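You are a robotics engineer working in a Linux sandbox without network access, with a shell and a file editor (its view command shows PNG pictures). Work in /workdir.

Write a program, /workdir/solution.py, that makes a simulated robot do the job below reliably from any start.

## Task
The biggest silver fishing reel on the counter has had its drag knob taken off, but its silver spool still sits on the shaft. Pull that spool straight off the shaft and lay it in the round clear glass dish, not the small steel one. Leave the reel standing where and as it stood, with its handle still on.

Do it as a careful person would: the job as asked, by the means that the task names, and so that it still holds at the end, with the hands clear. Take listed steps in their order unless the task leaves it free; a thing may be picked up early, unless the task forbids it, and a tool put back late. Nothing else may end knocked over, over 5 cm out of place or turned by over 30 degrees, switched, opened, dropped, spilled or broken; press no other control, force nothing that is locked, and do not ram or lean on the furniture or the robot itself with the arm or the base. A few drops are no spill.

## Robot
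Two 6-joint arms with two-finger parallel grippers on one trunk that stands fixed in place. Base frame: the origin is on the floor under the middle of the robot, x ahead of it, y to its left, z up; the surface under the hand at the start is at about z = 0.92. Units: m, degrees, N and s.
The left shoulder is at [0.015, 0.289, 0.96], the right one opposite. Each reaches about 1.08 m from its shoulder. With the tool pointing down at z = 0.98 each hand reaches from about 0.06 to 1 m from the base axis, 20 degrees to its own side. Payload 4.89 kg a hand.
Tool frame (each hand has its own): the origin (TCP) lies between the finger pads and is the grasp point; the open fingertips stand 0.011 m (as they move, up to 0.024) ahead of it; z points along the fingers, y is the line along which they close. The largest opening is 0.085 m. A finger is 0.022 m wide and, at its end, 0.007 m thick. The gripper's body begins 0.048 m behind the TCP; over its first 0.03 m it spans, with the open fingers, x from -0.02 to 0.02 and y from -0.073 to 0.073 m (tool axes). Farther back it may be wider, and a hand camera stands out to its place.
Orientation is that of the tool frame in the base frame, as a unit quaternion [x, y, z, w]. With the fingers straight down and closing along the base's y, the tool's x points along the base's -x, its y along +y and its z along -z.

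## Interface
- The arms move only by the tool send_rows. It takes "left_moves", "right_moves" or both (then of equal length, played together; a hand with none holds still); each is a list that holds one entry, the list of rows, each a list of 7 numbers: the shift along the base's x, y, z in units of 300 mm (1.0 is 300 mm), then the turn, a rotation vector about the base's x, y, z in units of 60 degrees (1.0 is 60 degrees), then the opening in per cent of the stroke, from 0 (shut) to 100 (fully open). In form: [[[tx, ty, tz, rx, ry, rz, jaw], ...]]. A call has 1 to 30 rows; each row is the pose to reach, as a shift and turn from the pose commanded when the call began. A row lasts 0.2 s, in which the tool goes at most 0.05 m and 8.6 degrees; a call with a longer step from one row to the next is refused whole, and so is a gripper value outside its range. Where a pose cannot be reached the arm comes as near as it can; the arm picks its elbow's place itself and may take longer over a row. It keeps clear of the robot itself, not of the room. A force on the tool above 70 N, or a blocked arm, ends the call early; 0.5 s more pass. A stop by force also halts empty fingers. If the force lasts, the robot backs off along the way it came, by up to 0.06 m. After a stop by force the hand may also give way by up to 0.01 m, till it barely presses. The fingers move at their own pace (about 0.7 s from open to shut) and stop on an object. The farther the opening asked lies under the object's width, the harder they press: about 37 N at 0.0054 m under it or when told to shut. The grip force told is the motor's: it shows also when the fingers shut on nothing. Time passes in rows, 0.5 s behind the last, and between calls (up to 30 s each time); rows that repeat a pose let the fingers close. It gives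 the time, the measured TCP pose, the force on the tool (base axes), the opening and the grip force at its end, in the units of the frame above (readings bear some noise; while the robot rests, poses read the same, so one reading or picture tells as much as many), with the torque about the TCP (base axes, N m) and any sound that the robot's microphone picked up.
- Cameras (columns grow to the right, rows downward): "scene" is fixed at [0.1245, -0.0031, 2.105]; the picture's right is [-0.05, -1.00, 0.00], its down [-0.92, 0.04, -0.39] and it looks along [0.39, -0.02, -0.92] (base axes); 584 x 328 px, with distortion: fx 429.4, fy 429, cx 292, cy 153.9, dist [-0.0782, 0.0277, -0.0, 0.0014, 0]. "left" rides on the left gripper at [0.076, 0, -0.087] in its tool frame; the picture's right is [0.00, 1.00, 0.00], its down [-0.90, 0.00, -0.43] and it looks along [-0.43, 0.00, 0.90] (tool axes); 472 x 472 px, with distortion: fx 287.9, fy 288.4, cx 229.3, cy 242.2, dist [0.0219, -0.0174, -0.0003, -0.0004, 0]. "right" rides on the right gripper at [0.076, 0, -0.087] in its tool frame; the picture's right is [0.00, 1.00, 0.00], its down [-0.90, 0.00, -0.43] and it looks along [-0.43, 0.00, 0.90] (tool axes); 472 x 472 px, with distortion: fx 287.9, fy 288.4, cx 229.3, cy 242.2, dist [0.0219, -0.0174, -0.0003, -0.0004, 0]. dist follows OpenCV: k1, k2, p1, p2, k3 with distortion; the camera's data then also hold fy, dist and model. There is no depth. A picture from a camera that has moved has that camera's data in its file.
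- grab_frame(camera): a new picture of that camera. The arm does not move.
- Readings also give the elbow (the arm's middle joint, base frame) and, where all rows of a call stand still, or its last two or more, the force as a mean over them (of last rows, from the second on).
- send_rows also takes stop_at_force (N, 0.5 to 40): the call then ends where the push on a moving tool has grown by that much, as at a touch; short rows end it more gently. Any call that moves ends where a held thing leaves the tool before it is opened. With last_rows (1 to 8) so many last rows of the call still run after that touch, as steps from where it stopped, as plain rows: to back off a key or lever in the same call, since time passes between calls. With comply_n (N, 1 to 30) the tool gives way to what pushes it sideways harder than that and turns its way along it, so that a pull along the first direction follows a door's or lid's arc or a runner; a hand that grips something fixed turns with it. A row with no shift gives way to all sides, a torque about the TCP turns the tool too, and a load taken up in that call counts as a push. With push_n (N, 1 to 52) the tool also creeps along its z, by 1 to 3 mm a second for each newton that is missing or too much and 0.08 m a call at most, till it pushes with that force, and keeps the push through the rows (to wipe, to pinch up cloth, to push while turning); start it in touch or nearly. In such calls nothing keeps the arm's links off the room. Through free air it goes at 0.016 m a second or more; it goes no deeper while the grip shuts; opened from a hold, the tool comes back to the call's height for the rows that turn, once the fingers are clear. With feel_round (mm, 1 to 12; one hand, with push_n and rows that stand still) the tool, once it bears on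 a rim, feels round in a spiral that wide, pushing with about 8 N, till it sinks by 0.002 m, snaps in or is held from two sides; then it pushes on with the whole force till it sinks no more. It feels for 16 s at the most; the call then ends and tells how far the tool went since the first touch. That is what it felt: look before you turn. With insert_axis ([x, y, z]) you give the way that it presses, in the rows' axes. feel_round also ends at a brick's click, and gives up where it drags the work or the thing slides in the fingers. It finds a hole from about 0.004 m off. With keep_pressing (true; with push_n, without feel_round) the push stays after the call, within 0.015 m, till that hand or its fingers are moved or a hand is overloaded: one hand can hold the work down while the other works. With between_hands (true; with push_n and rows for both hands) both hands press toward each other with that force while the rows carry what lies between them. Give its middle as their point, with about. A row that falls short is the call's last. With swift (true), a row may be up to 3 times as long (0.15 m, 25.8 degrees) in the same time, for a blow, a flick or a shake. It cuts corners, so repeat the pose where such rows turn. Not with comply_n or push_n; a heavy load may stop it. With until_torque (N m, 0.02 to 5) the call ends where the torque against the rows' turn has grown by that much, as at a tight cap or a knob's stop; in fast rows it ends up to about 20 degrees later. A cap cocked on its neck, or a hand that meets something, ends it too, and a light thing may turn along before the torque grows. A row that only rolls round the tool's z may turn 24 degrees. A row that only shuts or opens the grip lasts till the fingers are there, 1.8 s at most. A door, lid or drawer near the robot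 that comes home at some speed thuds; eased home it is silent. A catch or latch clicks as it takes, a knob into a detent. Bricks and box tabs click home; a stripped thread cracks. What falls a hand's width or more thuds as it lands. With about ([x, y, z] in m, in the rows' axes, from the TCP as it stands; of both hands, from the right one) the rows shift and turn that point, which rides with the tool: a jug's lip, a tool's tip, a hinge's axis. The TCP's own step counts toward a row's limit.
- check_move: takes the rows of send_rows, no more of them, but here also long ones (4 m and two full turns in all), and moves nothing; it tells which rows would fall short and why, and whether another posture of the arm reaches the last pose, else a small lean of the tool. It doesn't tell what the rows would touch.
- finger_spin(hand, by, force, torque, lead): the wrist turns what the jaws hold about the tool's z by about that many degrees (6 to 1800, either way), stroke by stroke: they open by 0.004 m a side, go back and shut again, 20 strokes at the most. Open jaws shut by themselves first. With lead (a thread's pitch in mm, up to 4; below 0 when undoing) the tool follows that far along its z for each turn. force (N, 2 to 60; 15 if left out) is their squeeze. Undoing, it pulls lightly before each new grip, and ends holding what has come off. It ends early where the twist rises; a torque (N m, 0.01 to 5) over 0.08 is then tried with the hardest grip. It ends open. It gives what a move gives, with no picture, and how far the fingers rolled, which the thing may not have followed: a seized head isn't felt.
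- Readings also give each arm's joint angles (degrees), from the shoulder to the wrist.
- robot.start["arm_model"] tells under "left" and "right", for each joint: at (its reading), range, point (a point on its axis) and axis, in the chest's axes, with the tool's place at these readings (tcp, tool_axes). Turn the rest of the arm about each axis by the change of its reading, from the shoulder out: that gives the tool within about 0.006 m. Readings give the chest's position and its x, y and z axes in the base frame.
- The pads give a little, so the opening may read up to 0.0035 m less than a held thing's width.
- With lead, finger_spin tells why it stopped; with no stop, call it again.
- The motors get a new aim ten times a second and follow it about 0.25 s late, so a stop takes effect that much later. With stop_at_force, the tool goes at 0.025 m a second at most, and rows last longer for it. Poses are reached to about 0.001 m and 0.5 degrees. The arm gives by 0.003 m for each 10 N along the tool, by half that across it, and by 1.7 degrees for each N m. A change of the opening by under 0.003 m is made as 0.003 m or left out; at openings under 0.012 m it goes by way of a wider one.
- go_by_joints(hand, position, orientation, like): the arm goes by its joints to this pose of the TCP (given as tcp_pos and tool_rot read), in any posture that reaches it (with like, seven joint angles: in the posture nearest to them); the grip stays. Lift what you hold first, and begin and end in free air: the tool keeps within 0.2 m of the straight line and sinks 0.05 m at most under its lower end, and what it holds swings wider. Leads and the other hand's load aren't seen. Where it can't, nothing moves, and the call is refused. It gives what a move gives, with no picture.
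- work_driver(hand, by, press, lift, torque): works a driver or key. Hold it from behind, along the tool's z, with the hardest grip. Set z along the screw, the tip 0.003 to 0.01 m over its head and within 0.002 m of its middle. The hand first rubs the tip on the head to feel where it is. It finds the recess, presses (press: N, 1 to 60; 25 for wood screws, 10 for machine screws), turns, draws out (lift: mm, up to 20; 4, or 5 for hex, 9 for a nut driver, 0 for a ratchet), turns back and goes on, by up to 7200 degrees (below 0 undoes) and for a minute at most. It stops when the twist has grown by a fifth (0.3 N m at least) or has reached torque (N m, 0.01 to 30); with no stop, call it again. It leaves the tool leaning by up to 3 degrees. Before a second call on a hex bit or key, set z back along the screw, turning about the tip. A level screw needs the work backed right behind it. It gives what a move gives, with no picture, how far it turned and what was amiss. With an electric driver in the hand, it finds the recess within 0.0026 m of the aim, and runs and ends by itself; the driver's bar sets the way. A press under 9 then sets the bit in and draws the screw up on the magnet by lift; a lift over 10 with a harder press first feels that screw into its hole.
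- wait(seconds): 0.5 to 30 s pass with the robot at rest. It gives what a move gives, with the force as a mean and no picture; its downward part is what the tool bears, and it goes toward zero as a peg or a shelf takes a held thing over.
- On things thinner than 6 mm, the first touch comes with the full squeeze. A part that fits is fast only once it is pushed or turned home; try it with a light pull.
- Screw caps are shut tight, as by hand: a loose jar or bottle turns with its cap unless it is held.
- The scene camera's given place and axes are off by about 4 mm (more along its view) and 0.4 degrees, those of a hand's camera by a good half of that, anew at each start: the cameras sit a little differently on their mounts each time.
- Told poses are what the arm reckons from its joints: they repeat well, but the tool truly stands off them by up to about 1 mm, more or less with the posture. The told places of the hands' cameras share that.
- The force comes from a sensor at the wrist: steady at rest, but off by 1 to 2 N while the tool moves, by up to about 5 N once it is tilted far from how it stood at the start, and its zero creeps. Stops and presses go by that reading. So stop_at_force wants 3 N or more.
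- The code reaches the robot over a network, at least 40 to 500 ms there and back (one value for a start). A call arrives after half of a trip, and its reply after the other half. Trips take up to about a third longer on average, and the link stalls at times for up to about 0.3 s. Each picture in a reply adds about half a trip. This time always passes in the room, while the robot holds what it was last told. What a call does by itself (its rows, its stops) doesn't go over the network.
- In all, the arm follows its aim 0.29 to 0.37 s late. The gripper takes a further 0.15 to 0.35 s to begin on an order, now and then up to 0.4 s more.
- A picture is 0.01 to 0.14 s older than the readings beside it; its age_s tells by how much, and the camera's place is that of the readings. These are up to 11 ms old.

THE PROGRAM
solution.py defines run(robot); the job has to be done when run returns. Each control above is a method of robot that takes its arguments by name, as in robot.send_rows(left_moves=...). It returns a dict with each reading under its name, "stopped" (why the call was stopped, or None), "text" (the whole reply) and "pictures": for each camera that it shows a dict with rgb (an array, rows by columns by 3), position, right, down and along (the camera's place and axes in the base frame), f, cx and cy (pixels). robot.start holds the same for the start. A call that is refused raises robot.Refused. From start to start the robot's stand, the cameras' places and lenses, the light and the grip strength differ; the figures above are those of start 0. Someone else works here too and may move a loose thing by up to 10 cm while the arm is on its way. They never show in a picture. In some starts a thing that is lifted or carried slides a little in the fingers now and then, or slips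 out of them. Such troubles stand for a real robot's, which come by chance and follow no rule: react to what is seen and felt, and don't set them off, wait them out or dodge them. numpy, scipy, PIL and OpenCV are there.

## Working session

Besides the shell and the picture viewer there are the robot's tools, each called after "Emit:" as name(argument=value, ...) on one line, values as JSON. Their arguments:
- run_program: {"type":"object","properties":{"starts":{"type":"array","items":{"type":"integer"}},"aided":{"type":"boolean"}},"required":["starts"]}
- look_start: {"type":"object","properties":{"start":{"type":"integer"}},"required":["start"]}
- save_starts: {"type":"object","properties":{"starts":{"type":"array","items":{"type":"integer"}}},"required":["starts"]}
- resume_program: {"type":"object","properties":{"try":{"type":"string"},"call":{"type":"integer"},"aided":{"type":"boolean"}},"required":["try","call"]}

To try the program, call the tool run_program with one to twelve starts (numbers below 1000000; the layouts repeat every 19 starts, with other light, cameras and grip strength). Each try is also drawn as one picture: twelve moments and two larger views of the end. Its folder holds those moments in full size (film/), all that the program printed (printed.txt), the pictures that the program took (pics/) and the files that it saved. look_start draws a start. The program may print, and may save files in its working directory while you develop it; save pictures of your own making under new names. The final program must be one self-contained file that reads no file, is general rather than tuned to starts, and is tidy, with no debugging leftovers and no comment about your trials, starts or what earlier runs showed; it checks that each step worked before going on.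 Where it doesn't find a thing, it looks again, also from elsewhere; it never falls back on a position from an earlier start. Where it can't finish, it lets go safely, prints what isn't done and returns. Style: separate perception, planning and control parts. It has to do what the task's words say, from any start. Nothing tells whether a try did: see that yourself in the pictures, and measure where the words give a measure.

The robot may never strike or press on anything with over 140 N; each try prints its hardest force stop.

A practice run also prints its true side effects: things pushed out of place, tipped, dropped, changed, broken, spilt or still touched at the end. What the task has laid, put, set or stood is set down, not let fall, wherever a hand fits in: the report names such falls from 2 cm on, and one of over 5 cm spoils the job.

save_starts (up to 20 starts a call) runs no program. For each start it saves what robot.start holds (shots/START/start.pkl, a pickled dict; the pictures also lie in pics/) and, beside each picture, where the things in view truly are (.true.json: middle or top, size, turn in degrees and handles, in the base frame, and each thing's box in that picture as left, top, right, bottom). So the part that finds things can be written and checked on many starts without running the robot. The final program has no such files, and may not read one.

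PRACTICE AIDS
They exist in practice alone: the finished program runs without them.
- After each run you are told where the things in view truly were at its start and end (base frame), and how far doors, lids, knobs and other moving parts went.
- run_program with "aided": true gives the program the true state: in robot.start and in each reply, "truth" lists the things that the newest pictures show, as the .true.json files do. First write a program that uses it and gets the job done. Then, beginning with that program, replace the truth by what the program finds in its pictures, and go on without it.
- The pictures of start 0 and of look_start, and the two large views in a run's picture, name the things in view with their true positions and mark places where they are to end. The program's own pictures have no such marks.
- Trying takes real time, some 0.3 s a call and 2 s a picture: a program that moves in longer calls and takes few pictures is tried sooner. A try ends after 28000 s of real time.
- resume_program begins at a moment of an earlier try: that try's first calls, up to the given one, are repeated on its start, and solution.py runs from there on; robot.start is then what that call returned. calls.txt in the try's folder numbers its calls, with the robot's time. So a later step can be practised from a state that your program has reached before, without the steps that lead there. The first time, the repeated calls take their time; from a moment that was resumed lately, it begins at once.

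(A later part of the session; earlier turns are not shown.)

View /tmp/sc0.png

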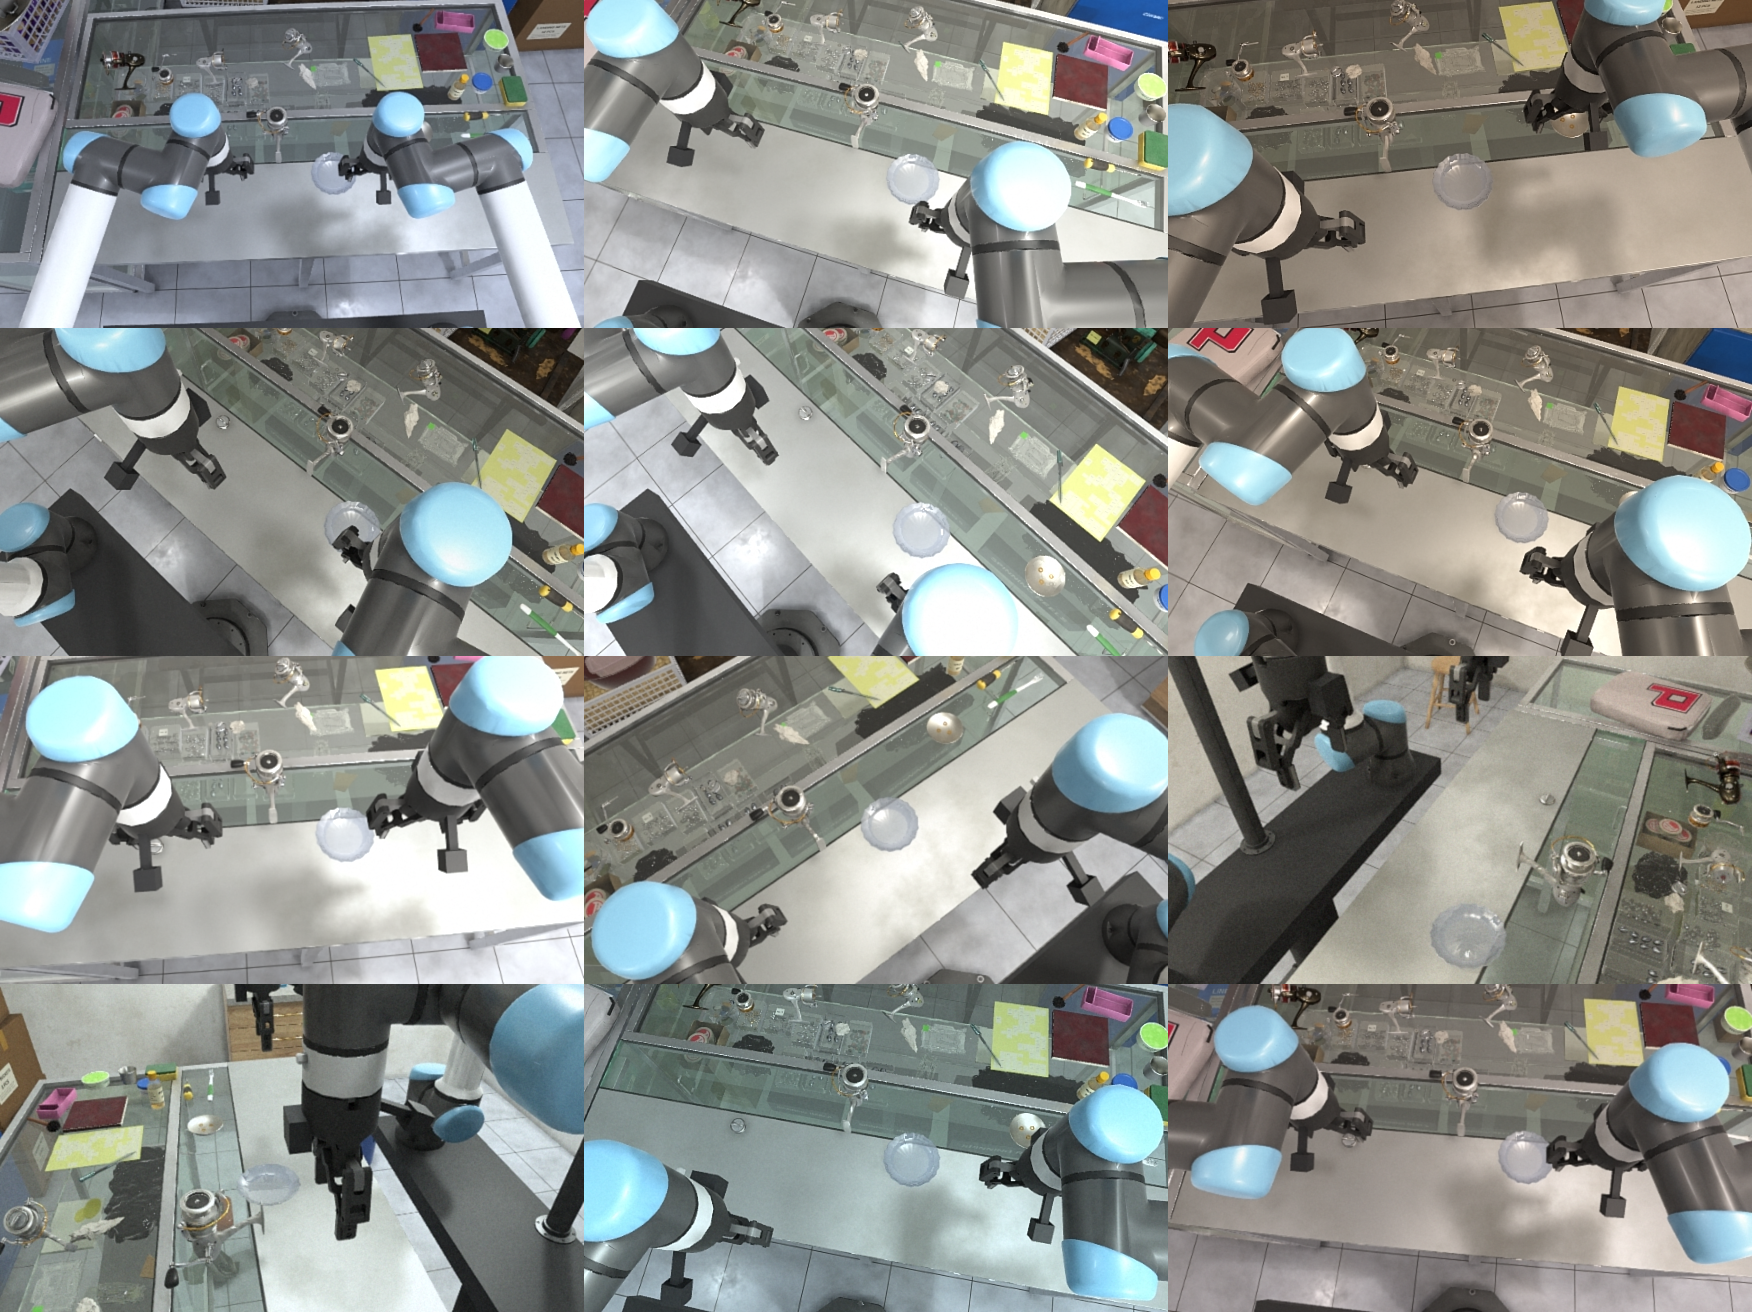

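```bash
mkdir -p /workdir/dev; cd /workdir; cat > dev/lib.py <<'EOF'
import numpy as np, pickle, json
from scipy.spatial.transform import Rotation as Rot
def unit(v):
    v=np.asarray(v,float); return v/np.linalg.norm(v)
def frame(z,y):
    z=unit(z); y=np.asarray(y,float); y=unit(y-z*(y@z)); return np.column_stack([np.cross(y,z),y,z])
class Arm:
    def __init__(s,robot,side):
        s.robot=robot; s.side=side; s.last=robot.start
        s.p=np.array(robot.start[side+'_tcp_pos']); s.R=Rot.from_quat(robot.start[side+'_tool_rot']).as_matrix(); s.jaw=min(100,robot.start[side+'_opening']/0.085*100)
    def rows(s,p,R,jaw,step=0.04,turn=7.5,hold=0):
        d=p-s.p; rv=Rot.from_matrix(R@s.R.T).as_rotvec(degrees=True)
        n=max(1,int(np.ceil(max(np.linalg.norm(d)/step,np.linalg.norm(rv)/turn))))
        return n,d,rv
    def move(s,p=None,R=None,jaw=None,step=0.04,turn=7.5,hold=0,**kw):
        p=s.p if p is None else np.array(p,float); R=s.R if R is None else R; jaw=s.jaw if jaw is None else jaw
        n,d,rv=s.rows(p,R,jaw,step,turn)
        done=0
        while done<n:
            k=min(30-hold,n-done)
            rows=[[*(d*(i+1)/n/0.3),*(rv*(i+1)/n/60),jaw] for i in range(k)]
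            done+=k
            if done==n: rows+= [rows[-1]]*hold
            r=s.robot.send_rows(**{s.side+'_moves':[[list(map(float,x)) for x in rows]]},**kw)
            s.last=r
            if r['stopped']:
                print('stopped',r['stopped'])
                s.p=np.array(r[s.side+'_tcp_pos']); s.R=Rot.from_quat(r[s.side+'_tool_rot']).as_matrix(); s.jaw=jaw
                return r
        s.p,s.R,s.jaw=p,R,jaw
        e=np.array(r[s.side+'_tcp_pos'])-p
        if np.linalg.norm(e)>0.003: print('short',s.side,e)
        return r
CAMP=np.array([0.076,0,-0.087]); CAMA=unit([-0.43,0,0.90])
def look(target,along,right,dist):
    along=unit(along); right=unit(np.asarray(right,float)-along*(np.asarray(right,float)@along))
    Rc=np.column_stack([right,np.cross(along,right),along])
    Rt=np.column_stack([[0,1,0],np.cross(CAMA,[0,1,0]),CAMA])
    R=Rc@Rt.T
    return np.asarray(target)-along*dist-R@CAMP,R
EOF
cat dev/lib.py > solution.py; cat >> solution.py <<'EOF'
def run(robot):
    T={t['name']:t for t in robot.start['truth']} if isinstance(robot.start['truth'],list) else robot.start['truth']
    print(T.keys())
    S=np.array(T['big reel spool']['centre'])
    L=Arm(robot,'left'); Rr=Arm(robot,'right')
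    r=Rr.move([0.4,-0.35,1.25])
    print(r['text']); print(r.keys(), r['pictures'].keys())
    def shot(A,t,al,ri,d):
        p,R=look(t,al,ri,d); print('go',p)
        r=A.move(p,R)
        g=robot.grab_frame(camera=A.side)
        print(g.keys(), g['text'][:300])
    shot(L,S,[0,0,-1],[0,1,0],0.25)
    shot(L,S,[0,0,-1],[0,1,0],0.17)
    shot(L,S,[0.5,0,-1],[0,1,0],0.22)
    shot(L,S,[0.5,-0.7,-1],[0.7,0.7,0],0.22)
    shot(L,S-[0.03,0,0.03],[0,-1,-1],[1,0,0],0.24)
    shot(L,S-[0.03,0,0.03],[0,-1,-0.4],[1,0,0],0.24)
    L.move([0.6,0.35,1.25])
    L.move([0.45,0.35,1.25],frame([0,0,-1],[0,1,0]))
    shot(Rr,S-[0.03,0,0.03],[0,1,-1],[-1,0,0],0.24)
    shot(Rr,S-[0.03,0,0.03],[0,1,-0.4],[-1,0,0],0.24)
EOF
```

```text
(no output)
```

Emit:
run_program(starts=[0], aided=true)

```text
start 0: the program ran to its end; ended at 26 s after 19 calls; force stops 0; side effects: none; picture: runs/002_start0/film.png
truly, at the start (base frame, m): big reel middle [0.646, 0.025, 0.988], turned -90.0 degrees; big reel bail middle [0.67, 0.031, 1.039], turned to -0.0 degrees (shut 0.0, open 140.0); glass parts dish middle [0.555, -0.133, 0.93], turned -90.0 degrees; big reel spool middle [0.688, 0.025, 1.033], turned -90.0 degrees; big reel rotor middle [0.688, 0.025, 1.007], turned to -4.5 degrees (shut 0.0, open 360.0); big reel drag knob middle [0.565, 0.3, 0.929], turned -90.0 degrees; big reel handle middle [0.712, 0.048, 0.964], turned 180.0 degrees; big reel screw cap middle [0.682, 0.007, 0.957], turned -1.0 degrees; big reel handle grip middle [0.74, 0.103, 0.97], turned to 1.5 degrees (shut 0.0, open 360.0); steel washer dish middle [0.68, -0.4, 0.927], turned -90.0 degrees
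truly, at the end (base frame, m): big reel middle [0.646, 0.025, 0.988], turned -90.0 degrees; big reel spool middle [0.688, 0.025, 1.033], turned -90.0 degrees; big reel bail middle [0.67, 0.031, 1.039], turned to -0.0 degrees (shut 0.0, open 140.0); big reel rotor middle [0.688, 0.025, 1.007], turned to -4.5 degrees (shut 0.0, open 360.0); big reel screw cap middle [0.682, 0.007, 0.957], turned -1.0 degrees; big reel anti-reverse switch middle [0.714, 0.022, 0.967], turned to 0.0 degrees (shut 0.0, open 50.0); glass parts dish middle [0.555, -0.133, 0.93], turned -90.0 degrees; big reel handle middle [0.712, 0.048, 0.964], turned 180.0 degrees; big reel handle grip middle [0.74, 0.103, 0.97], turned to 1.5 degrees (shut 0.0, open 360.0); twisted tissue middle [0.903, -0.071, 0.928]; crumpled tissue middle [0.88, 0.106, 0.928]; small reel bail middle [0.977, -0.035, 1.01], turned to -0.0 degrees (shut 0.0, open 140.0); small reel drag knob middle [0.991, -0.02, 1.022], turned -129.0 degrees; small reel spool middle [0.993, -0.033, 1.004], turned -129.0 degrees; ballpoint pen middle [0.903, -0.278, 0.925], turned -142.0 degrees; small reel rotor middle [0.994, -0.045, 0.986], turned to -1.1 degrees (shut 0.0, open 360.0)
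truly, parts that move: big reel bail turns from 0 (shut) to 140 (open) degrees: -0 at the start, -0 to -0 on the way, -0 at the end; big reel rotor turns from 0 (shut) to 360 (open) degrees: -4.5 at the start, -4.5 to -4.5 on the way, -4.5 at the end; big reel handle grip turns from 0 (shut) to 360 (open) degrees: 1.5 at the start, 1.5 to 1.5 on the way, 1.5 at the end; small reel bail turns from 0 (shut) to 140 (open) degrees: -0 at the start, -0 to -0 on the way, -0 at the end; stripped reel bail turns from 0 (shut) to 140 (open) degrees: -0 at the start, -0 to -0 on the way, -0 at the end; stripped reel rotor turns from 0 (shut) to 360 (open) degrees: 0 at the start, 0 to 0 on the way, 0 at the end; big reel anti-reverse switch turns from 0 (shut) to 50 (open) degrees: 0 at the start, 0 to 0 on the way, 0 at the end; small reel rotor turns from 0 (shut) to 360 (open) degrees: -1.1 at the start, -1.1 to -1.1 on the way, -1.1 at the end
big reel handle', 'big reel screw cap', 'big reel handle grip', 'steel washer dish'])
time: 1.7
left_tcp_pos: [0.4517, 0.1444, 1.2253]
left_tool_rot: [0.0, 1.0, 0.0, 0.0]
left_ft_force: [-0.2, -0.2, -0.3]
left_moment: [0.04, -0.02, 0.0]
left_opening: 0.0851
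left_finger_force: 0.1
left_joint angles: [18.9, -3.1, 0.0, 80.9, 77.7, 90.0, 18.9]
left_elbow: [0.0359, 0.4208, 1.3841]
right_tcp_pos: [0.3999, -0.3498, 1.2505]
right_tool_rot: [0.0, 1.0, 0.002, 0.002]
right_ft_force: [0.3, 0.3, -0.1]
right_moment: [-0.05, 0.05, 0.0]
right_opening: 0.0851
right_finger_force: 0.0
right_joint angles: [-11.3, -20.6, 0.0, 90.6, 70.2, 89.8, -11.3]
right_elbow: [-0.085, -0.3843, 1.3579]
right joints allow a turn about the tool's z of: [180.0, -160.0]
chest position: [-0.0, 0.0, 0.96]
chest axes: [[1.0, -0.0001, 0.0], [0.0001, 1.0, 0.0], [0.0, 0.0, 1.0]]
dict_keys(['stopped', 'text', 'time', 'left_tcp_pos', 'left_tool_rot', 'left_ft_force', 'left_moment', 'left_opening', 'left_finger_force', 'left_joint angles', 'left_elbow', 'right_tcp_pos', 'right_tool_rot', 'right_ft_force', 'right_moment', 'right_opening', 'right_finger_force', 'right_joint angles', 'right_elbow', "right joints allow a turn about the tool's z of", 'chest position', 'chest axes', 'truth', 'pictures']) dict_keys([])
go [0.71906933 0.025      1.17173591]
short left [-0.06576933  0.0301      0.01156409]
dict_keys(['stopped', 'text', 'taken', 'truth', 'pictures']) taken
go [0.71906933 0.025      1.09173591]
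short left [-0.06656933  0.0293      0.01276409]
dict_keys(['stopped', 'text', 'taken', 'truth', 'pictures']) taken
go [0.66716107 0.025      1.14415098]
short left [-0.06616107  0.0301      0.01144902]
dict_keys(['stopped', 'text', 'taken', 'truth', 'pictures']) taken
go [0.66353522 0.06595128 1.13553423]
short left [-0.06613522  0.02954872  0.01246577]
dict_keys(['stopped', 'text', 'taken', 'truth', 'pictures']) taken
go [0.658      0.09406071 1.11599937]
short left [-0.0662      0.02983929  0.01290063]
dict_keys(['stopped', 'text', 'taken', 'truth', 'pictures']) taken
go [0.658      0.13298944 1.07965847]
short left [-0.0659      0.02971056  0.01314153]
dict_keys(['stopped', 'text', 'taken', 'truth', 'pictures']) taken
short left [-0.0667  0.0294  0.0121]
short left [-0.0664  0.0295  0.0125]
go [ 0.658      -0.04406071  1.11599937]
dict_keys(['stopped', 'text', 'taken', 'truth', 'pictures']) taken
go [ 0.658      -0.08298944  1.07965847]
dict_keys(['stopped', 'text', 'taken', 'truth', 'pictures']) taken
```

```bash
cd /workdir/runs/002_start0; ls . pics; cat calls.txt | cut -c1-400; python3 -c "
from PIL import Image
import glob
fs=sorted(glob.glob('pics/*.png'))
fs=[f for f in fs if '000_' not in f]
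print(fs)
im=Image.new('RGB',(472*4,472*2))
for i,f in enumerate(fs[:8]): im.paste(Image.open(f),(472*(i%4),472*(i//4)))
im.save('/tmp/a.png')"
```

```text
.:
calls.txt
film
film.png
pics
printed.txt
solution.py

pics:
000_left.json
000_left.png
000_right.json
000_right.png
000_scene.json
000_scene.png
003_left.json
003_left.png
006_left.json
006_left.png
008_left.json
008_left.png
010_left.json
010_left.png
013_left.json
013_left.png
015_left.json
015_left.png
020_right.json
020_right.png
023_right.json
023_right.png
1 1.7 s send_rows
2 4.0 s send_rows
3 4.0 s grab_frame
4 5.4 s send_rows
5 5.5 s grab_frame
6 7.0 s send_rows
7 7.1 s grab_frame
8 9.2 s send_rows
9 9.3 s grab_frame
10 11.3 s send_rows
11 11.3 s grab_frame
12 12.9 s send_rows
13 13.0 s grab_frame
14 15.3 s send_rows
15 18.8 s send_rows
16 23.0 s send_rows
17 23.0 s grab_frame
18 25.4 s send_rows
19 25.5 s grab_frame
['pics/003_left.png', 'pics/006_left.png', 'pics/008_left.png', 'pics/010_left.png', 'pics/013_left.png', 'pics/015_left.png', 'pics/020_right.png', 'pics/023_right.png']
```

View /tmp/a.png

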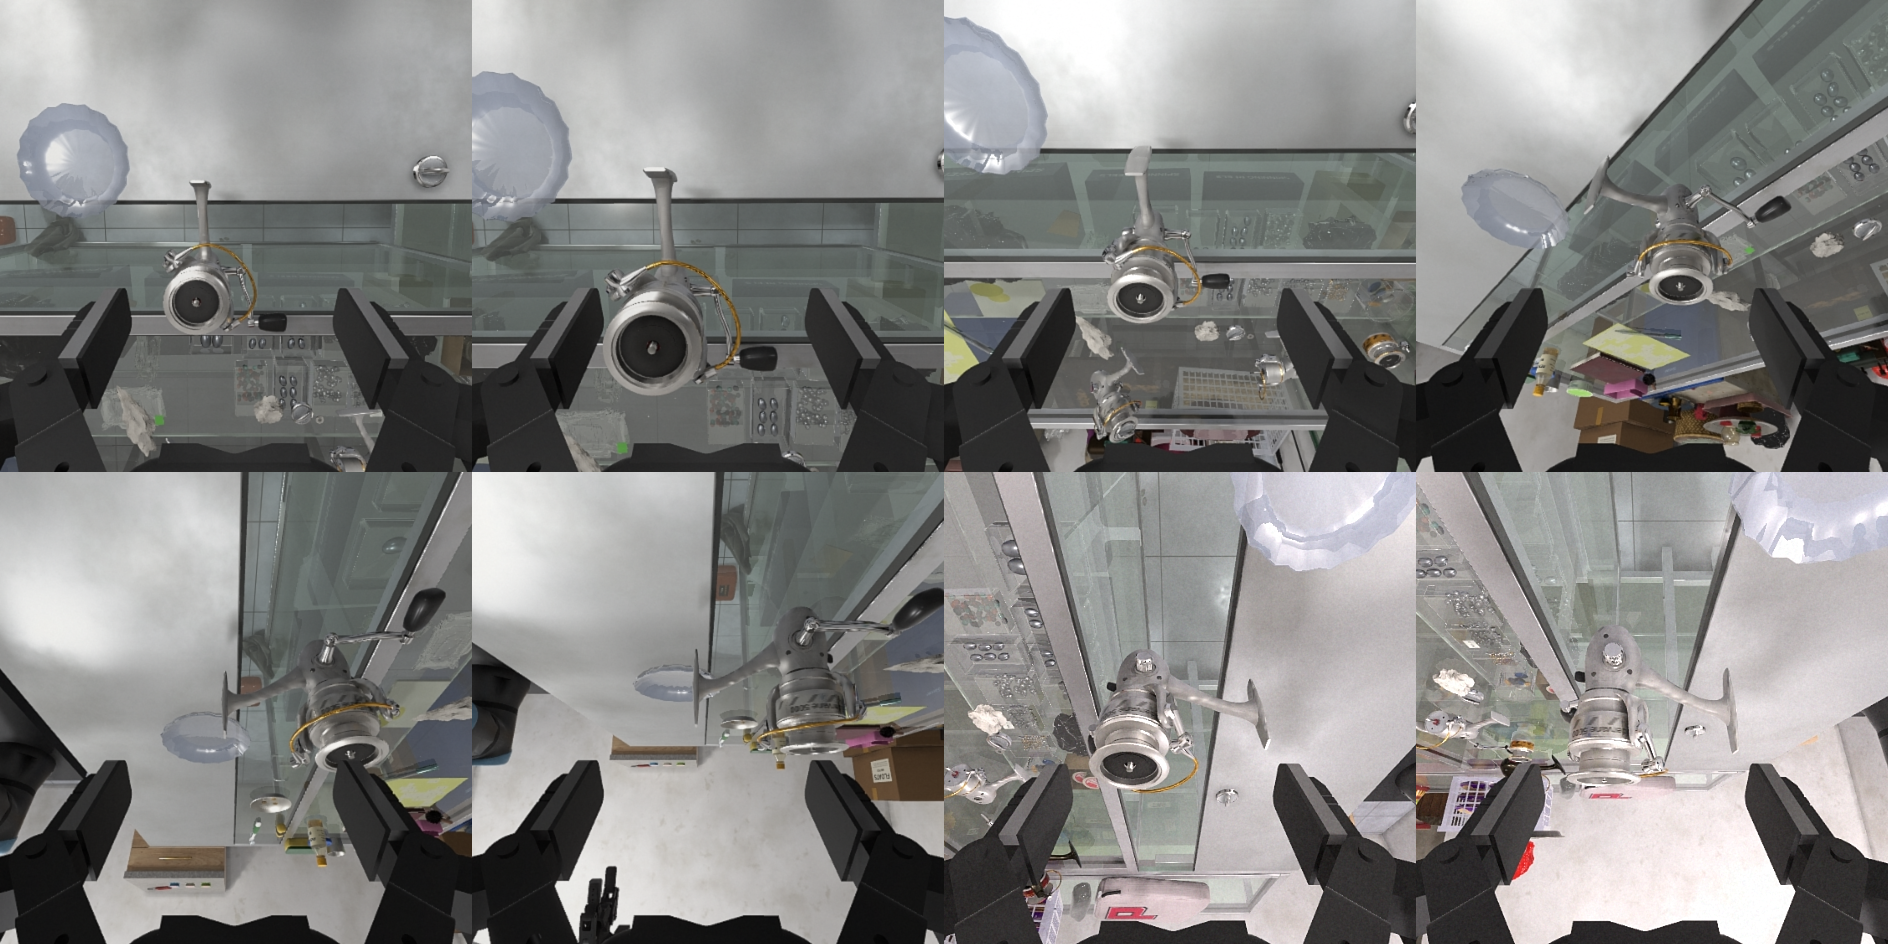

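```bash
cd /workdir/runs/002_start0; python3 -c "
from PIL import Image
im=Image.new('RGB',(1800,1200))
for i,(f,b) in enumerate([('006_left',(110,160,350,400)),('015_left',(210,100,450,340)),('013_left',(210,100,450,340)),('020_right',(120,130,360,370)),('023_right',(120,120,360,360)),('010_left',(160,120,400,360))]):
    im.paste(Image.open('pics/'+f+'.png').crop(b).resize((600,600),Image.BICUBIC),(600*(i%3),600*(i//3)))
im.save('/tmp/a.png')"; cat printed.txt | head -5; cat pics/015_left.json pics/023_right.json
```

```text
dict_keys(['big reel', 'big reel bail', 'glass parts dish', 'big reel spool', 'big reel rotor', 'big reel drag knob', 'big reel handle', 'big reel screw cap', 'big reel handle grip', 'steel washer dish'])
time: 1.7
left_tcp_pos: [0.4517, 0.1444, 1.2253]
left_tool_rot: [0.0, 1.0, 0.0, 0.0]
left_ft_force: [-0.2, -0.2, -0.3]
{"position": [0.5928, 0.2789, 1.0925], "right": [1.0, -0.0019, -0.0011], "down": [0.0006, -0.2696, 0.963], "along": [-0.0021, -0.963, -0.2696], "f": 287.9, "cx": 229.3, "cy": 242.2, "fy": 288.4, "dist": [0.0219, -0.0174, -0.0003, -0.0004, 0], "model": "radial", "age_s": 0.035}{"position": [0.658, -0.1982, 1.093], "right": [-1.0, -0.0015, 0.0035], "down": [0.0027, 0.3729, 0.9278], "along": [-0.0027, 0.9278, -0.3729], "f": 287.9, "cx": 229.3, "cy": 242.2, "fy": 288.4, "dist": [0.0219, -0.0174, -0.0003, -0.0004, 0], "model": "radial", "age_s": 0.04}
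```

View /tmp/a.png

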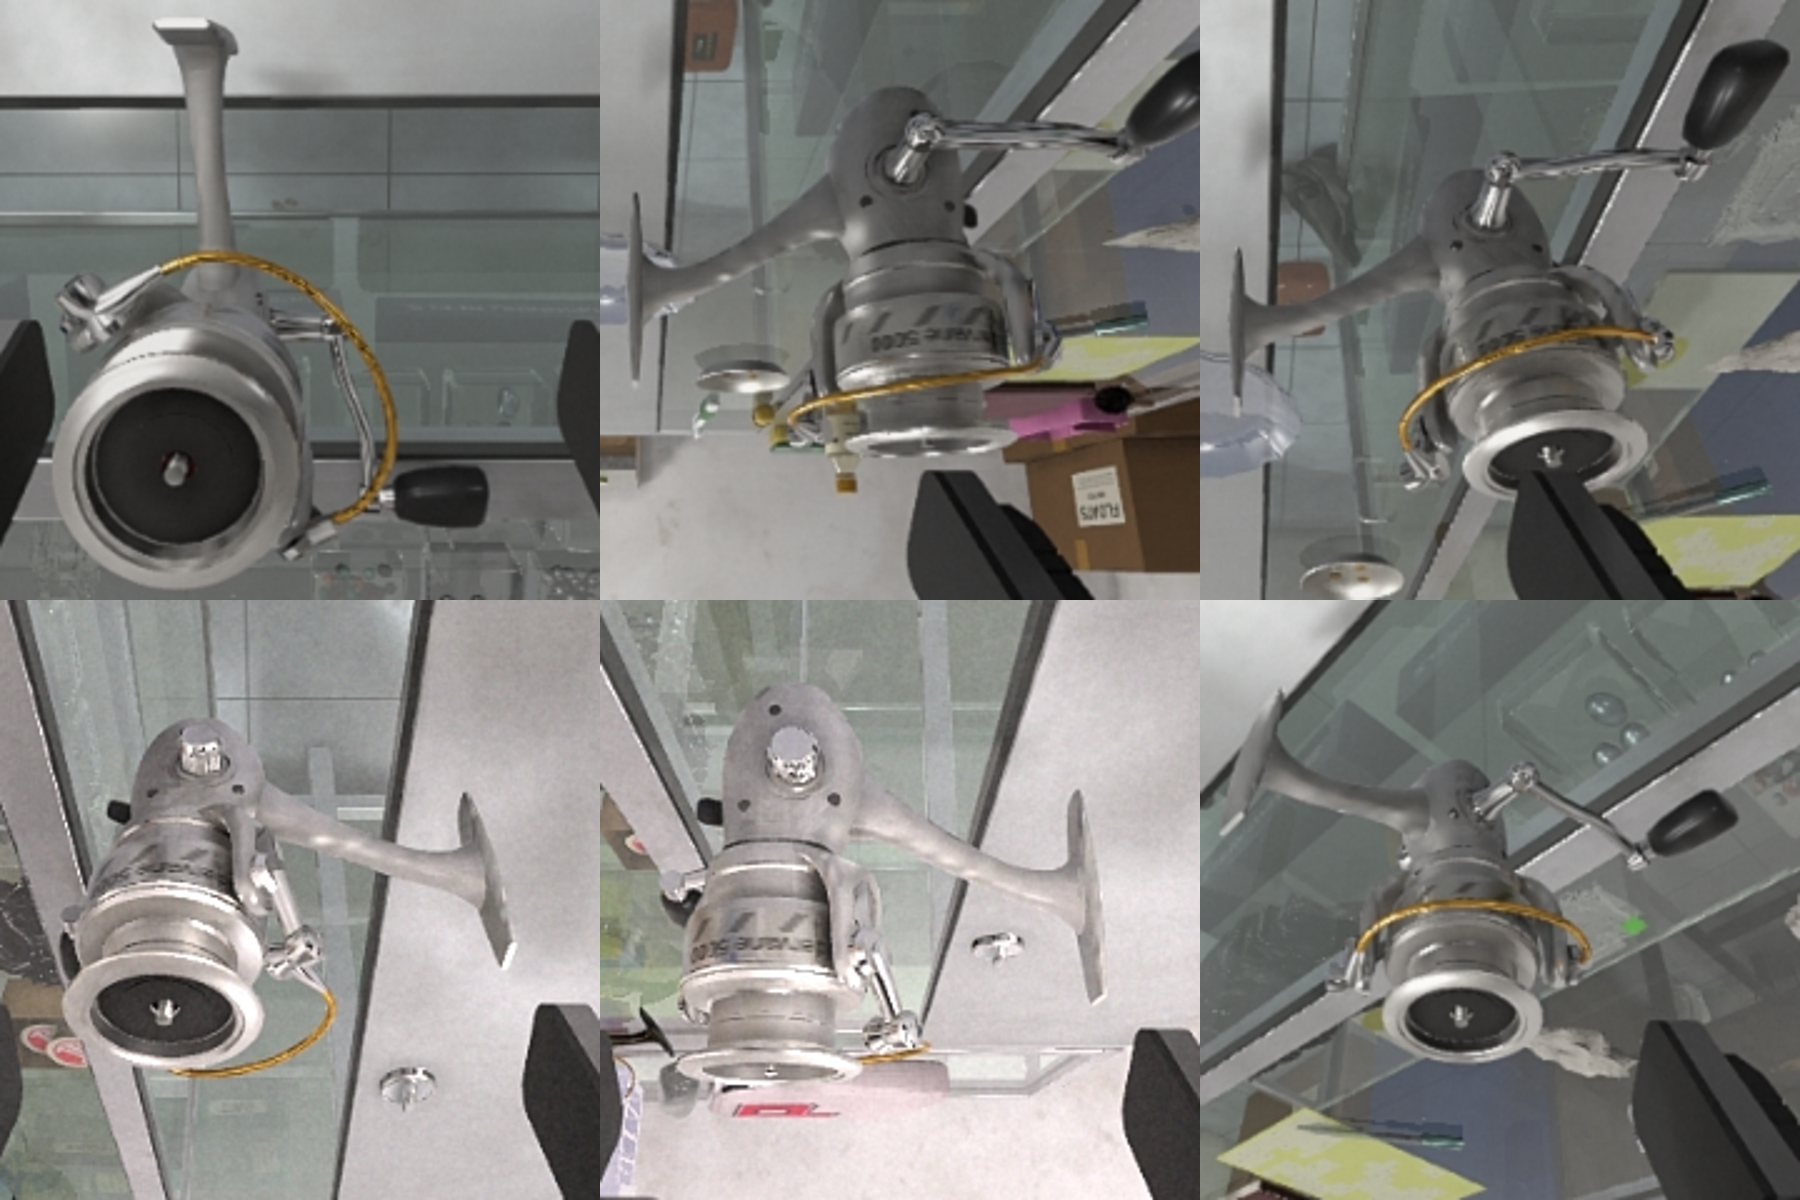

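```bash
cd /workdir; cat > dev/geo.py <<'EOF'
import numpy as np, json, cv2
def load(path):
    c=json.load(open(path+'.json')); c={k:(np.array(v) if isinstance(v,list) else v) for k,v in c.items()}
    c['rgb']=cv2.imread(path+'.png')[...,::-1].copy(); return c
def K(c): return np.array([[c['f'],0,c['cx']],[0,c.get('fy',c['f']),c['cy']],[0,0,1]])
def ray(c,uv):
    n=cv2.undistortPoints(np.array(uv,float).reshape(-1,1,2),K(c),np.array(c['dist'],float)).reshape(-1,2)
    d=n[:,:1]*c['right']+n[:,1:]*c['down']+c['along']; return d/np.linalg.norm(d,axis=1,keepdims=True)
def proj(c,P):
    P=np.asarray(P,float); sh=P.shape[:-1]; P=P.reshape(-1,3)-c['position']
    q=np.stack([P@c['right'],P@c['down'],P@c['along']],1)
    return cv2.projectPoints(q,np.zeros(3),np.zeros(3),K(c),np.array(c['dist'],float))[0].reshape(*sh,2)
def tri(obs):
    A=np.zeros((3,3));b=np.zeros(3)
    for c,uv in obs:
        d=ray(c,uv)[0];M=np.eye(3)-np.outer(d,d);A+=M;b+=M@c['position']
    P=np.linalg.solve(A,b); return P,[np.round(proj(c,P)-uv,1) for c,uv in obs]
def plane(c,uv,axis,val):
    d=ray(c,uv); t=(val-c['position'][axis])/d[:,axis]; return c['position']+t[:,None]*d
EOF
python3 -c "
import sys; sys.path.insert(0,'dev')
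from geo import *
np.set_printoptions(precision=4,suppress=True)
B=[('006_left',(110,160)),('015_left',(210,100)),('013_left',(210,100)),('020_right',(120,130)),('023_right',(120,120)),('010_left',(160,120))]
C=[load('runs/002_start0/pics/'+f) for f,_ in B]
def o(x,y):
    i=(x//600)+3*(y//600); return C[i],np.array([(x%600+.5)/2.5-.5+B[i][1][0],(y%600+.5)/2.5-.5+B[i][1][1]])
S=np.array([0.688,0.025,0])
for n,pts in dict(shaft=[(175,470),(1551,457),(165,1014),(1461,1018)],roller=[(80,305),(293,957),(890,1032),(1425,470),(1335,980)],foottop=[(190,30),(507,962),(1098,1000),(1237,408),(1230,828)],footbot=[(465,795),(1077,792),(636,195),(1238,250)],pivot2=[(292,548),(1660,348),(1575,985)]).items():
    P,e=tri([o(*p) for p in pts]); print(n,P-S,e)
# silhouette on plane y=0.025
for n,p in dict(lipL=(672,1062),lipR=(860,1068),arbL=(712,1020),arbR=(833,1020),skL=(682,985),skR=(845,985),stemtopA=(862,838),stemtopB=(960,872),stemtopC=(1040,898),stembotA=(875,790),stembotB=(970,838),stembotC=(1045,868),bodyL=(724,780),bodyR=(860,780),bottom=(790,682)).items():
    c,uv=o(*p); print(n,plane(c,uv,1,0.025)[0]-S)
for p in [(165,266),(220,255),(280,272),(330,310),(370,365),(392,430),(380,490),(340,517)]:
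    c,uv=o(*p); P=plane(c,uv,2,1.045)[0]-S; print('bail',P,np.hypot(*P[:2]),np.degrees(np.arctan2(P[1],P[0])))
for p in [(55,470),(295,470),(175,355),(175,588),(95,470),(255,470),(175,390),(175,545),(155,30),(228,30)]:
    c,uv=o(*p); P=plane(c,uv,2,1.055)[0]-S; print('top',P,np.hypot(*P[:2]))
"
```

```text
shaft [0.0007 0.0024 1.0534] [array([1.3, 1. ]), array([-0.6,  0.2]), array([ 0.7, -1.1]), array([0.2, 0.7])]
roller [-0.0365 -0.0187  1.0483] [array([3. , 1.1]), array([ 1.5, -2.7]), array([ 2.1, -1.7]), array([-2.1,  2.4]), array([3.9, 2.4])]
foottop [-0.1017  0.0033  1.0348] [array([-1.4, -1.3]), array([-0.7, -0.2]), array([-1.1,  0.2]), array([-1.3,  0.3]), array([ 1.1, -0.3])]
footbot [-0.1024  0.0016  0.9569] [array([-1.7,  1.6]), array([-1.6, -1.8]), array([-1.6, -0.1]), array([-1.2,  1.5])]
pivot2 [0.0339 0.0283 1.0305] [array([0.4, 1. ]), array([1.1, 1.6]), array([-0.8, -2. ])]
lipL [ 0.0315 -0.      1.0545]
lipR [-0.0262 -0.      1.0566]
arbL [ 0.0203 -0.      1.0415]
arbR [-0.0176 -0.      1.0417]
skL [ 0.0308 -0.      1.0302]
skR [-0.0213 -0.      1.0304]
stemtopA [-0.0266 -0.      0.9778]
stemtopB [-0.06   -0.      0.9908]
stemtopC [-0.0864 -0.      1.0005]
stembotA [-0.0312 -0.      0.9586]
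stembotB [-0.0641 -0.      0.9779]
stembotC [-0.0891 -0.      0.9894]
bodyL [0.023  0.     0.9544]
bodyR [-0.0258 -0.      0.9545]
bottom [0.001  0.     0.9113]
bail [-0.0456 -0.0013  1.045 ] 0.04563803553685134 -178.42461584730373
bail [-0.0482  0.0117  1.045 ] 0.04958911303432452 166.40202910955543
bail [-0.0441  0.0257  1.045 ] 0.05105866578233089 149.81361686643916
bail [-0.035   0.0374  1.045 ] 0.05125235288803008 133.1030340289859
bail [-0.0217  0.047   1.045 ] 0.05171847643217755 114.77610615871131
bail [-0.0056  0.0524  1.045 ] 0.05266247201549433 96.1516174127646
bail [0.0094 0.0496 1.045 ] 0.05050454084235098 79.2575049482127
bail [0.0163 0.04   1.045 ] 0.04315111877506298 67.84477240149344
top [-0.0008 -0.0252  1.055 ] 0.025247025472263044
top [-0.0006  0.0292  1.055 ] 0.029164073044898264
top [-0.0274  0.0025  1.055 ] 0.027557161299017655
top [0.0277 0.0014 1.055 ] 0.027761307970903804
top [-0.0007 -0.0162  1.055 ] 0.01620439575361119
top [-0.0006  0.0201  1.055 ] 0.02009059372744056
top [-0.0194  0.0023  1.055 ] 0.019526472387858335
top [0.0173 0.0016 1.055 ] 0.017336789634282968
top [-0.0983 -0.0002  1.055 ] 0.09833406516833028
top [-0.0983  0.0152  1.055 ] 0.09948804757694968
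```

```bash
cd /workdir; python3 - <<'EOF'
s=open('dev/lib.py').read()
s=s.replace("if np.linalg.norm(e)>0.003: print('short',s.side,e)","""if np.linalg.norm(e)>0.003:
            print('short',s.side,e,[l for l in r['text'].split('\\n') if not l.startswith(('left_','right_','chest'))])
            s.p=np.array(r[s.side+'_tcp_pos']); s.R=Rot.from_quat(r[s.side+'_tool_rot']).as_matrix()""")
s+='''
np.set_printoptions(precision=4,suppress=True)
def truth(r): return {t['name']:t for t in r['truth']}
def rep(tag,r,side='right'):
    print(tag,round(r['time'],1),r[side+'_tcp_pos'],'F',r[side+'_ft_force'],'M',r[side+'_moment'],'op',r[side+'_opening'],r[side+'_finger_force'],r['stopped'],[l for l in r['text'].split('\\n') if not l.startswith(('left','right','chest','time'))])
def show(robot,cam,names=('big reel','big reel spool')):
    g=robot.grab_frame(camera=cam); T=truth(g)
    print('   truth',[(n,T[n]['centre'],T[n].get('yaw'),T[n].get('tilt')) for n in names if n in T]); return g
'''
open('dev/lib.py','w').write(s)
EOF
cat dev/lib.py > solution.py; cat >> solution.py <<'EOF'
def run(robot):
    T=truth(robot.start)
    S=np.array(T['big reel spool']['centre'])
    L=Arm(robot,'left'); A=Arm(robot,'right')
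    p,R=look(S-[0.03,0,0.0],[0,-1,-0.4],[1,0,0],0.36)
    L.move([0.6,0.35,1.25]); L.move(p,R)
    R=frame([0,0,-1],[-0.5,0.866,0])
    r=A.move([S[0],S[1],1.13],R); show(robot,'right')
    r=A.move([S[0],S[1],1.085],R,jaw=78,hold=3); show(robot,'right');show(robot,'left')
    r=A.move([S[0],S[1],1.050],R,step=0.005,stop_at_force=4,hold=2); rep('down',r); show(robot,'right');show(robot,'left')
    r=A.move(jaw=0,hold=2); rep('shut',r);show(robot,'right');show(robot,'left')
    for dz in [0.002,0.002,0.002,0.003,0.005,0.01]:
        r=A.move(A.p+[0,0,dz],hold=3); rep('up',r); show(robot,'left')
    r=A.move([S[0],S[1],1.050],R,step=0.005,stop_at_force=8,hold=2); rep('down',r)
    A.move(jaw=78,hold=3); A.move(A.p+[0,0,0.08]);show(robot,'left')
EOF
```

```text
(no output)
```

Emit:
run_program(starts=[0], aided=true)

```text
start 0: the program ran to its end; ended at 30 s after 29 calls; force stops 0; side effects: none; picture: runs/003_start0/film.png
truly, at the start (base frame, m): big reel middle [0.646, 0.025, 0.988], turned -90.0 degrees; big reel bail middle [0.67, 0.031, 1.039], turned to -0.0 degrees (shut 0.0, open 140.0); glass parts dish middle [0.555, -0.133, 0.93], turned -90.0 degrees; big reel spool middle [0.688, 0.025, 1.033], turned -90.0 degrees; big reel rotor middle [0.688, 0.025, 1.007], turned to -4.5 degrees (shut 0.0, open 360.0); big reel drag knob middle [0.565, 0.3, 0.929], turned -90.0 degrees; big reel handle middle [0.712, 0.048, 0.964], turned 180.0 degrees; big reel screw cap middle [0.682, 0.007, 0.957], turned -1.0 degrees; big reel handle grip middle [0.74, 0.103, 0.97], turned to 1.5 degrees (shut 0.0, open 360.0); steel washer dish middle [0.68, -0.4, 0.927], turned -90.0 degrees
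truly, at the end (base frame, m): big reel middle [0.646, 0.025, 0.988], turned -90.0 degrees; big reel bail middle [0.67, 0.031, 1.039], turned to -0.0 degrees (shut 0.0, open 140.0); big reel spool middle [0.688, 0.025, 1.033], turned -90.0 degrees; big reel rotor middle [0.688, 0.025, 1.007], turned to -4.2 degrees (shut 0.0, open 360.0); big reel anti-reverse switch middle [0.714, 0.022, 0.967], turned to 0.0 degrees (shut 0.0, open 50.0); big reel handle middle [0.712, 0.048, 0.964], turned 180.0 degrees; big reel screw cap middle [0.682, 0.007, 0.957], turned 0.0 degrees; big reel handle grip middle [0.739, 0.103, 0.97], turned to 1.5 degrees (shut 0.0, open 360.0); big reel drag knob middle [0.565, 0.3, 0.929], turned -90.0 degrees; glass parts dish middle [0.555, -0.133, 0.93], turned -90.0 degrees; crumpled tissue middle [0.88, 0.106, 0.928]; twisted tissue middle [0.903, -0.071, 0.928]; stripped reel drag knob middle [0.887, 0.151, 0.927], turned -55.0 degrees; small reel bail middle [0.977, -0.035, 1.01], turned to -0.0 degrees (shut 0.0, open 140.0); small reel drag knob middle [0.991, -0.02, 1.022], turned -129.0 degrees; spool washer middle [0.899, 0.176, 0.92], turned -90.0 degrees
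truly, parts that move: big reel bail turns from 0 (shut) to 140 (open) degrees: -0 at the start, -0 to -0 on the way, -0 at the end; big reel rotor turns from 0 (shut) to 360 (open) degrees: -4.5 at the start, -4.5 to -4.2 on the way, -4.2 at the end; big reel handle grip turns from 0 (shut) to 360 (open) degrees: 1.5 at the start, 1.5 to 1.5 on the way, 1.5 at the end; stripped reel bail turns from 0 (shut) to 140 (open) degrees: -0 at the start, -0 to -0 on the way, -0 at the end; stripped reel rotor turns from 0 (shut) to 360 (open) degrees: 0 at the start, 0 to 0 on the way, 0 at the end; stripped reel handle grip turns from 0 (shut) to 360 (open) degrees: -0 at the start, -0 to -0 on the way, -0 at the end; small reel bail turns from 0 (shut) to 140 (open) degrees: -0 at the start, -0 to -0 on the way, -0 at the end; small reel rotor turns from 0 (shut) to 360 (open) degrees: -1.1 at the start, -1.1 to -1.1 on the way, -1.1 at the end
   truth [('big reel', [0.646, 0.025, 0.988], -90.0, 0), ('big reel spool', [0.688, 0.025, 1.033], -90.0, 0)]
   truth [('big reel', [0.646, 0.025, 0.988], -90.0, 0), ('big reel spool', [0.688, 0.025, 1.033], -90.0, 0)]
   truth [('big reel', [0.646, 0.025, 0.988], -90.0, 0), ('big reel spool', [0.688, 0.025, 1.033], -90.0, 0)]
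down 12.7 [0.688, 0.025, 1.0499] F [0.3, 0.0, 0.3] M [0.0, 0.02, 0.02] op 0.066 0.1 None []
   truth [('big reel', [0.646, 0.025, 0.988], -90.0, 0), ('big reel spool', [0.688, 0.025, 1.033], -90.0, 0)]
   truth [('big reel', [0.646, 0.025, 0.988], -90.0, 0), ('big reel spool', [0.688, 0.025, 1.033], -90.0, 0)]
shut 14.8 [0.688, 0.025, 1.05] F [0.2, 0.2, 0.8] M [-0.04, 0.0, 0.01] op 0.0573 36.9 None []
   truth [('big reel', [0.646, 0.025, 0.988], -90.0, 0), ('big reel spool', [0.688, 0.025, 1.033], -90.0, 0)]
   truth [('big reel', [0.646, 0.025, 0.988], -90.0, 0), ('big reel spool', [0.688, 0.025, 1.033], -90.0, 0)]
up 16.6 [0.6881, 0.0251, 1.0517] F [0.2, 0.6, -0.9] M [-0.08, 0.01, 0.01] op 0.0573 36.4 None ['heard: pop']
   truth [('big reel', [0.646, 0.025, 0.988], -90.0, 0), ('big reel spool', [0.688, 0.025, 1.035], -90.0, 0)]
up 18.2 [0.688, 0.025, 1.0535] F [0.2, 0.3, -0.5] M [-0.04, 0.0, -0.01] op 0.0573 36.3 None []
   truth [('big reel', [0.646, 0.025, 0.988], -90.0, 0), ('big reel spool', [0.688, 0.025, 1.037], -90.0, 0)]
up 19.8 [0.6878, 0.0251, 1.0555] F [0.4, -0.3, -0.7] M [0.04, 0.04, -0.02] op 0.0573 36.3 None []
   truth [('big reel', [0.646, 0.025, 0.988], -90.0, 0), ('big reel spool', [0.688, 0.025, 1.038], -90.0, 0)]
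up 21.4 [0.688, 0.0251, 1.0583] F [-0.2, 0.2, -1.1] M [-0.01, -0.03, -0.01] op 0.0573 36.6 None []
   truth [('big reel', [0.646, 0.025, 0.988], -90.0, 0), ('big reel spool', [0.688, 0.025, 1.042], -90.0, 0)]
up 23.1 [0.6882, 0.0255, 1.0635] F [0.1, -0.2, -1.0] M [0.05, -0.01, -0.02] op 0.0573 36.2 None []
   truth [('big reel', [0.646, 0.025, 0.988], -90.0, 0), ('big reel spool', [0.688, 0.025, 1.047], -90.0, 0)]
up 24.7 [0.688, 0.0253, 1.0739] F [0.5, 0.3, -0.9] M [-0.03, 0.04, 0.0] op 0.0573 36.6 None []
   truth [('big reel', [0.646, 0.025, 0.988], -90.0, 0), ('big reel spool', [0.688, 0.025, 1.057], -90.0, 0)]
down 27.0 [0.6879, 0.0254, 1.0507] F [0.4, 0.2, 0.6] M [-0.01, 0.03, 0.02] op 0.0573 36.3 None []
   truth [('big reel', [0.646, 0.025, 0.988], -90.0, 0), ('big reel spool', [0.688, 0.025, 1.033], -90.0, 0)]
```

```bash
cd /workdir; cat > dev/mont.py <<'EOF'
import sys,glob
from PIL import Image,ImageDraw
d=sys.argv[1]; pat=sys.argv[2] if len(sys.argv)>2 else '*'; w=int(sys.argv[3]) if len(sys.argv)>3 else 400
cols=int(sys.argv[4]) if len(sys.argv)>4 else 4
fs=[f for f in sorted(glob.glob(f'{d}/pics/{pat}.png')) if '/000_' not in f]
im=Image.new('RGB',(w*cols,w*((len(fs)+cols-1)//cols)))
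for i,f in enumerate(fs):
    a=Image.open(f).convert('RGB'); a.thumbnail((w,w)); ImageDraw.Draw(a).text((3,3),f.split('/')[-1],fill=(255,0,0)); im.paste(a,(w*(i%cols),w*(i//cols)))
im.save('/tmp/a.png')
EOF
d=$(ls -d runs/* | tail -1); cat $d/printed.txt; python3 dev/mont.py $d
```

```text
   truth [('big reel', [0.646, 0.025, 0.988], -90.0, 0), ('big reel spool', [0.688, 0.025, 1.033], -90.0, 0)]
   truth [('big reel', [0.646, 0.025, 0.988], -90.0, 0), ('big reel spool', [0.688, 0.025, 1.033], -90.0, 0)]
   truth [('big reel', [0.646, 0.025, 0.988], -90.0, 0), ('big reel spool', [0.688, 0.025, 1.033], -90.0, 0)]
down 12.7 [0.688, 0.025, 1.0499] F [0.3, 0.0, 0.3] M [0.0, 0.02, 0.02] op 0.066 0.1 None []
   truth [('big reel', [0.646, 0.025, 0.988], -90.0, 0), ('big reel spool', [0.688, 0.025, 1.033], -90.0, 0)]
   truth [('big reel', [0.646, 0.025, 0.988], -90.0, 0), ('big reel spool', [0.688, 0.025, 1.033], -90.0, 0)]
shut 14.8 [0.688, 0.025, 1.05] F [0.2, 0.2, 0.8] M [-0.04, 0.0, 0.01] op 0.0573 36.9 None []
   truth [('big reel', [0.646, 0.025, 0.988], -90.0, 0), ('big reel spool', [0.688, 0.025, 1.033], -90.0, 0)]
   truth [('big reel', [0.646, 0.025, 0.988], -90.0, 0), ('big reel spool', [0.688, 0.025, 1.033], -90.0, 0)]
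up 16.6 [0.6881, 0.0251, 1.0517] F [0.2, 0.6, -0.9] M [-0.08, 0.01, 0.01] op 0.0573 36.4 None ['heard: pop']
   truth [('big reel', [0.646, 0.025, 0.988], -90.0, 0), ('big reel spool', [0.688, 0.025, 1.035], -90.0, 0)]
up 18.2 [0.688, 0.025, 1.0535] F [0.2, 0.3, -0.5] M [-0.04, 0.0, -0.01] op 0.0573 36.3 None []
   truth [('big reel', [0.646, 0.025, 0.988], -90.0, 0), ('big reel spool', [0.688, 0.025, 1.037], -90.0, 0)]
up 19.8 [0.6878, 0.0251, 1.0555] F [0.4, -0.3, -0.7] M [0.04, 0.04, -0.02] op 0.0573 36.3 None []
   truth [('big reel', [0.646, 0.025, 0.988], -90.0, 0), ('big reel spool', [0.688, 0.025, 1.038], -90.0, 0)]
up 21.4 [0.688, 0.0251, 1.0583] F [-0.2, 0.2, -1.1] M [-0.01, -0.03, -0.01] op 0.0573 36.6 None []
   truth [('big reel', [0.646, 0.025, 0.988], -90.0, 0), ('big reel spool', [0.688, 0.025, 1.042], -90.0, 0)]
up 23.1 [0.6882, 0.0255, 1.0635] F [0.1, -0.2, -1.0] M [0.05, -0.01, -0.02] op 0.0573 36.2 None []
   truth [('big reel', [0.646, 0.025, 0.988], -90.0, 0), ('big reel spool', [0.688, 0.025, 1.047], -90.0, 0)]
up 24.7 [0.688, 0.0253, 1.0739] F [0.5, 0.3, -0.9] M [-0.03, 0.04, 0.0] op 0.0573 36.6 None []
   truth [('big reel', [0.646, 0.025, 0.988], -90.0, 0), ('big reel spool', [0.688, 0.025, 1.057], -90.0, 0)]
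down 27.0 [0.6879, 0.0254, 1.0507] F [0.4, 0.2, 0.6] M [-0.01, 0.03, 0.02] op 0.0573 36.3 None []
   truth [('big reel', [0.646, 0.025, 0.988], -90.0, 0), ('big reel spool', [0.688, 0.025, 1.033], -90.0, 0)]
```

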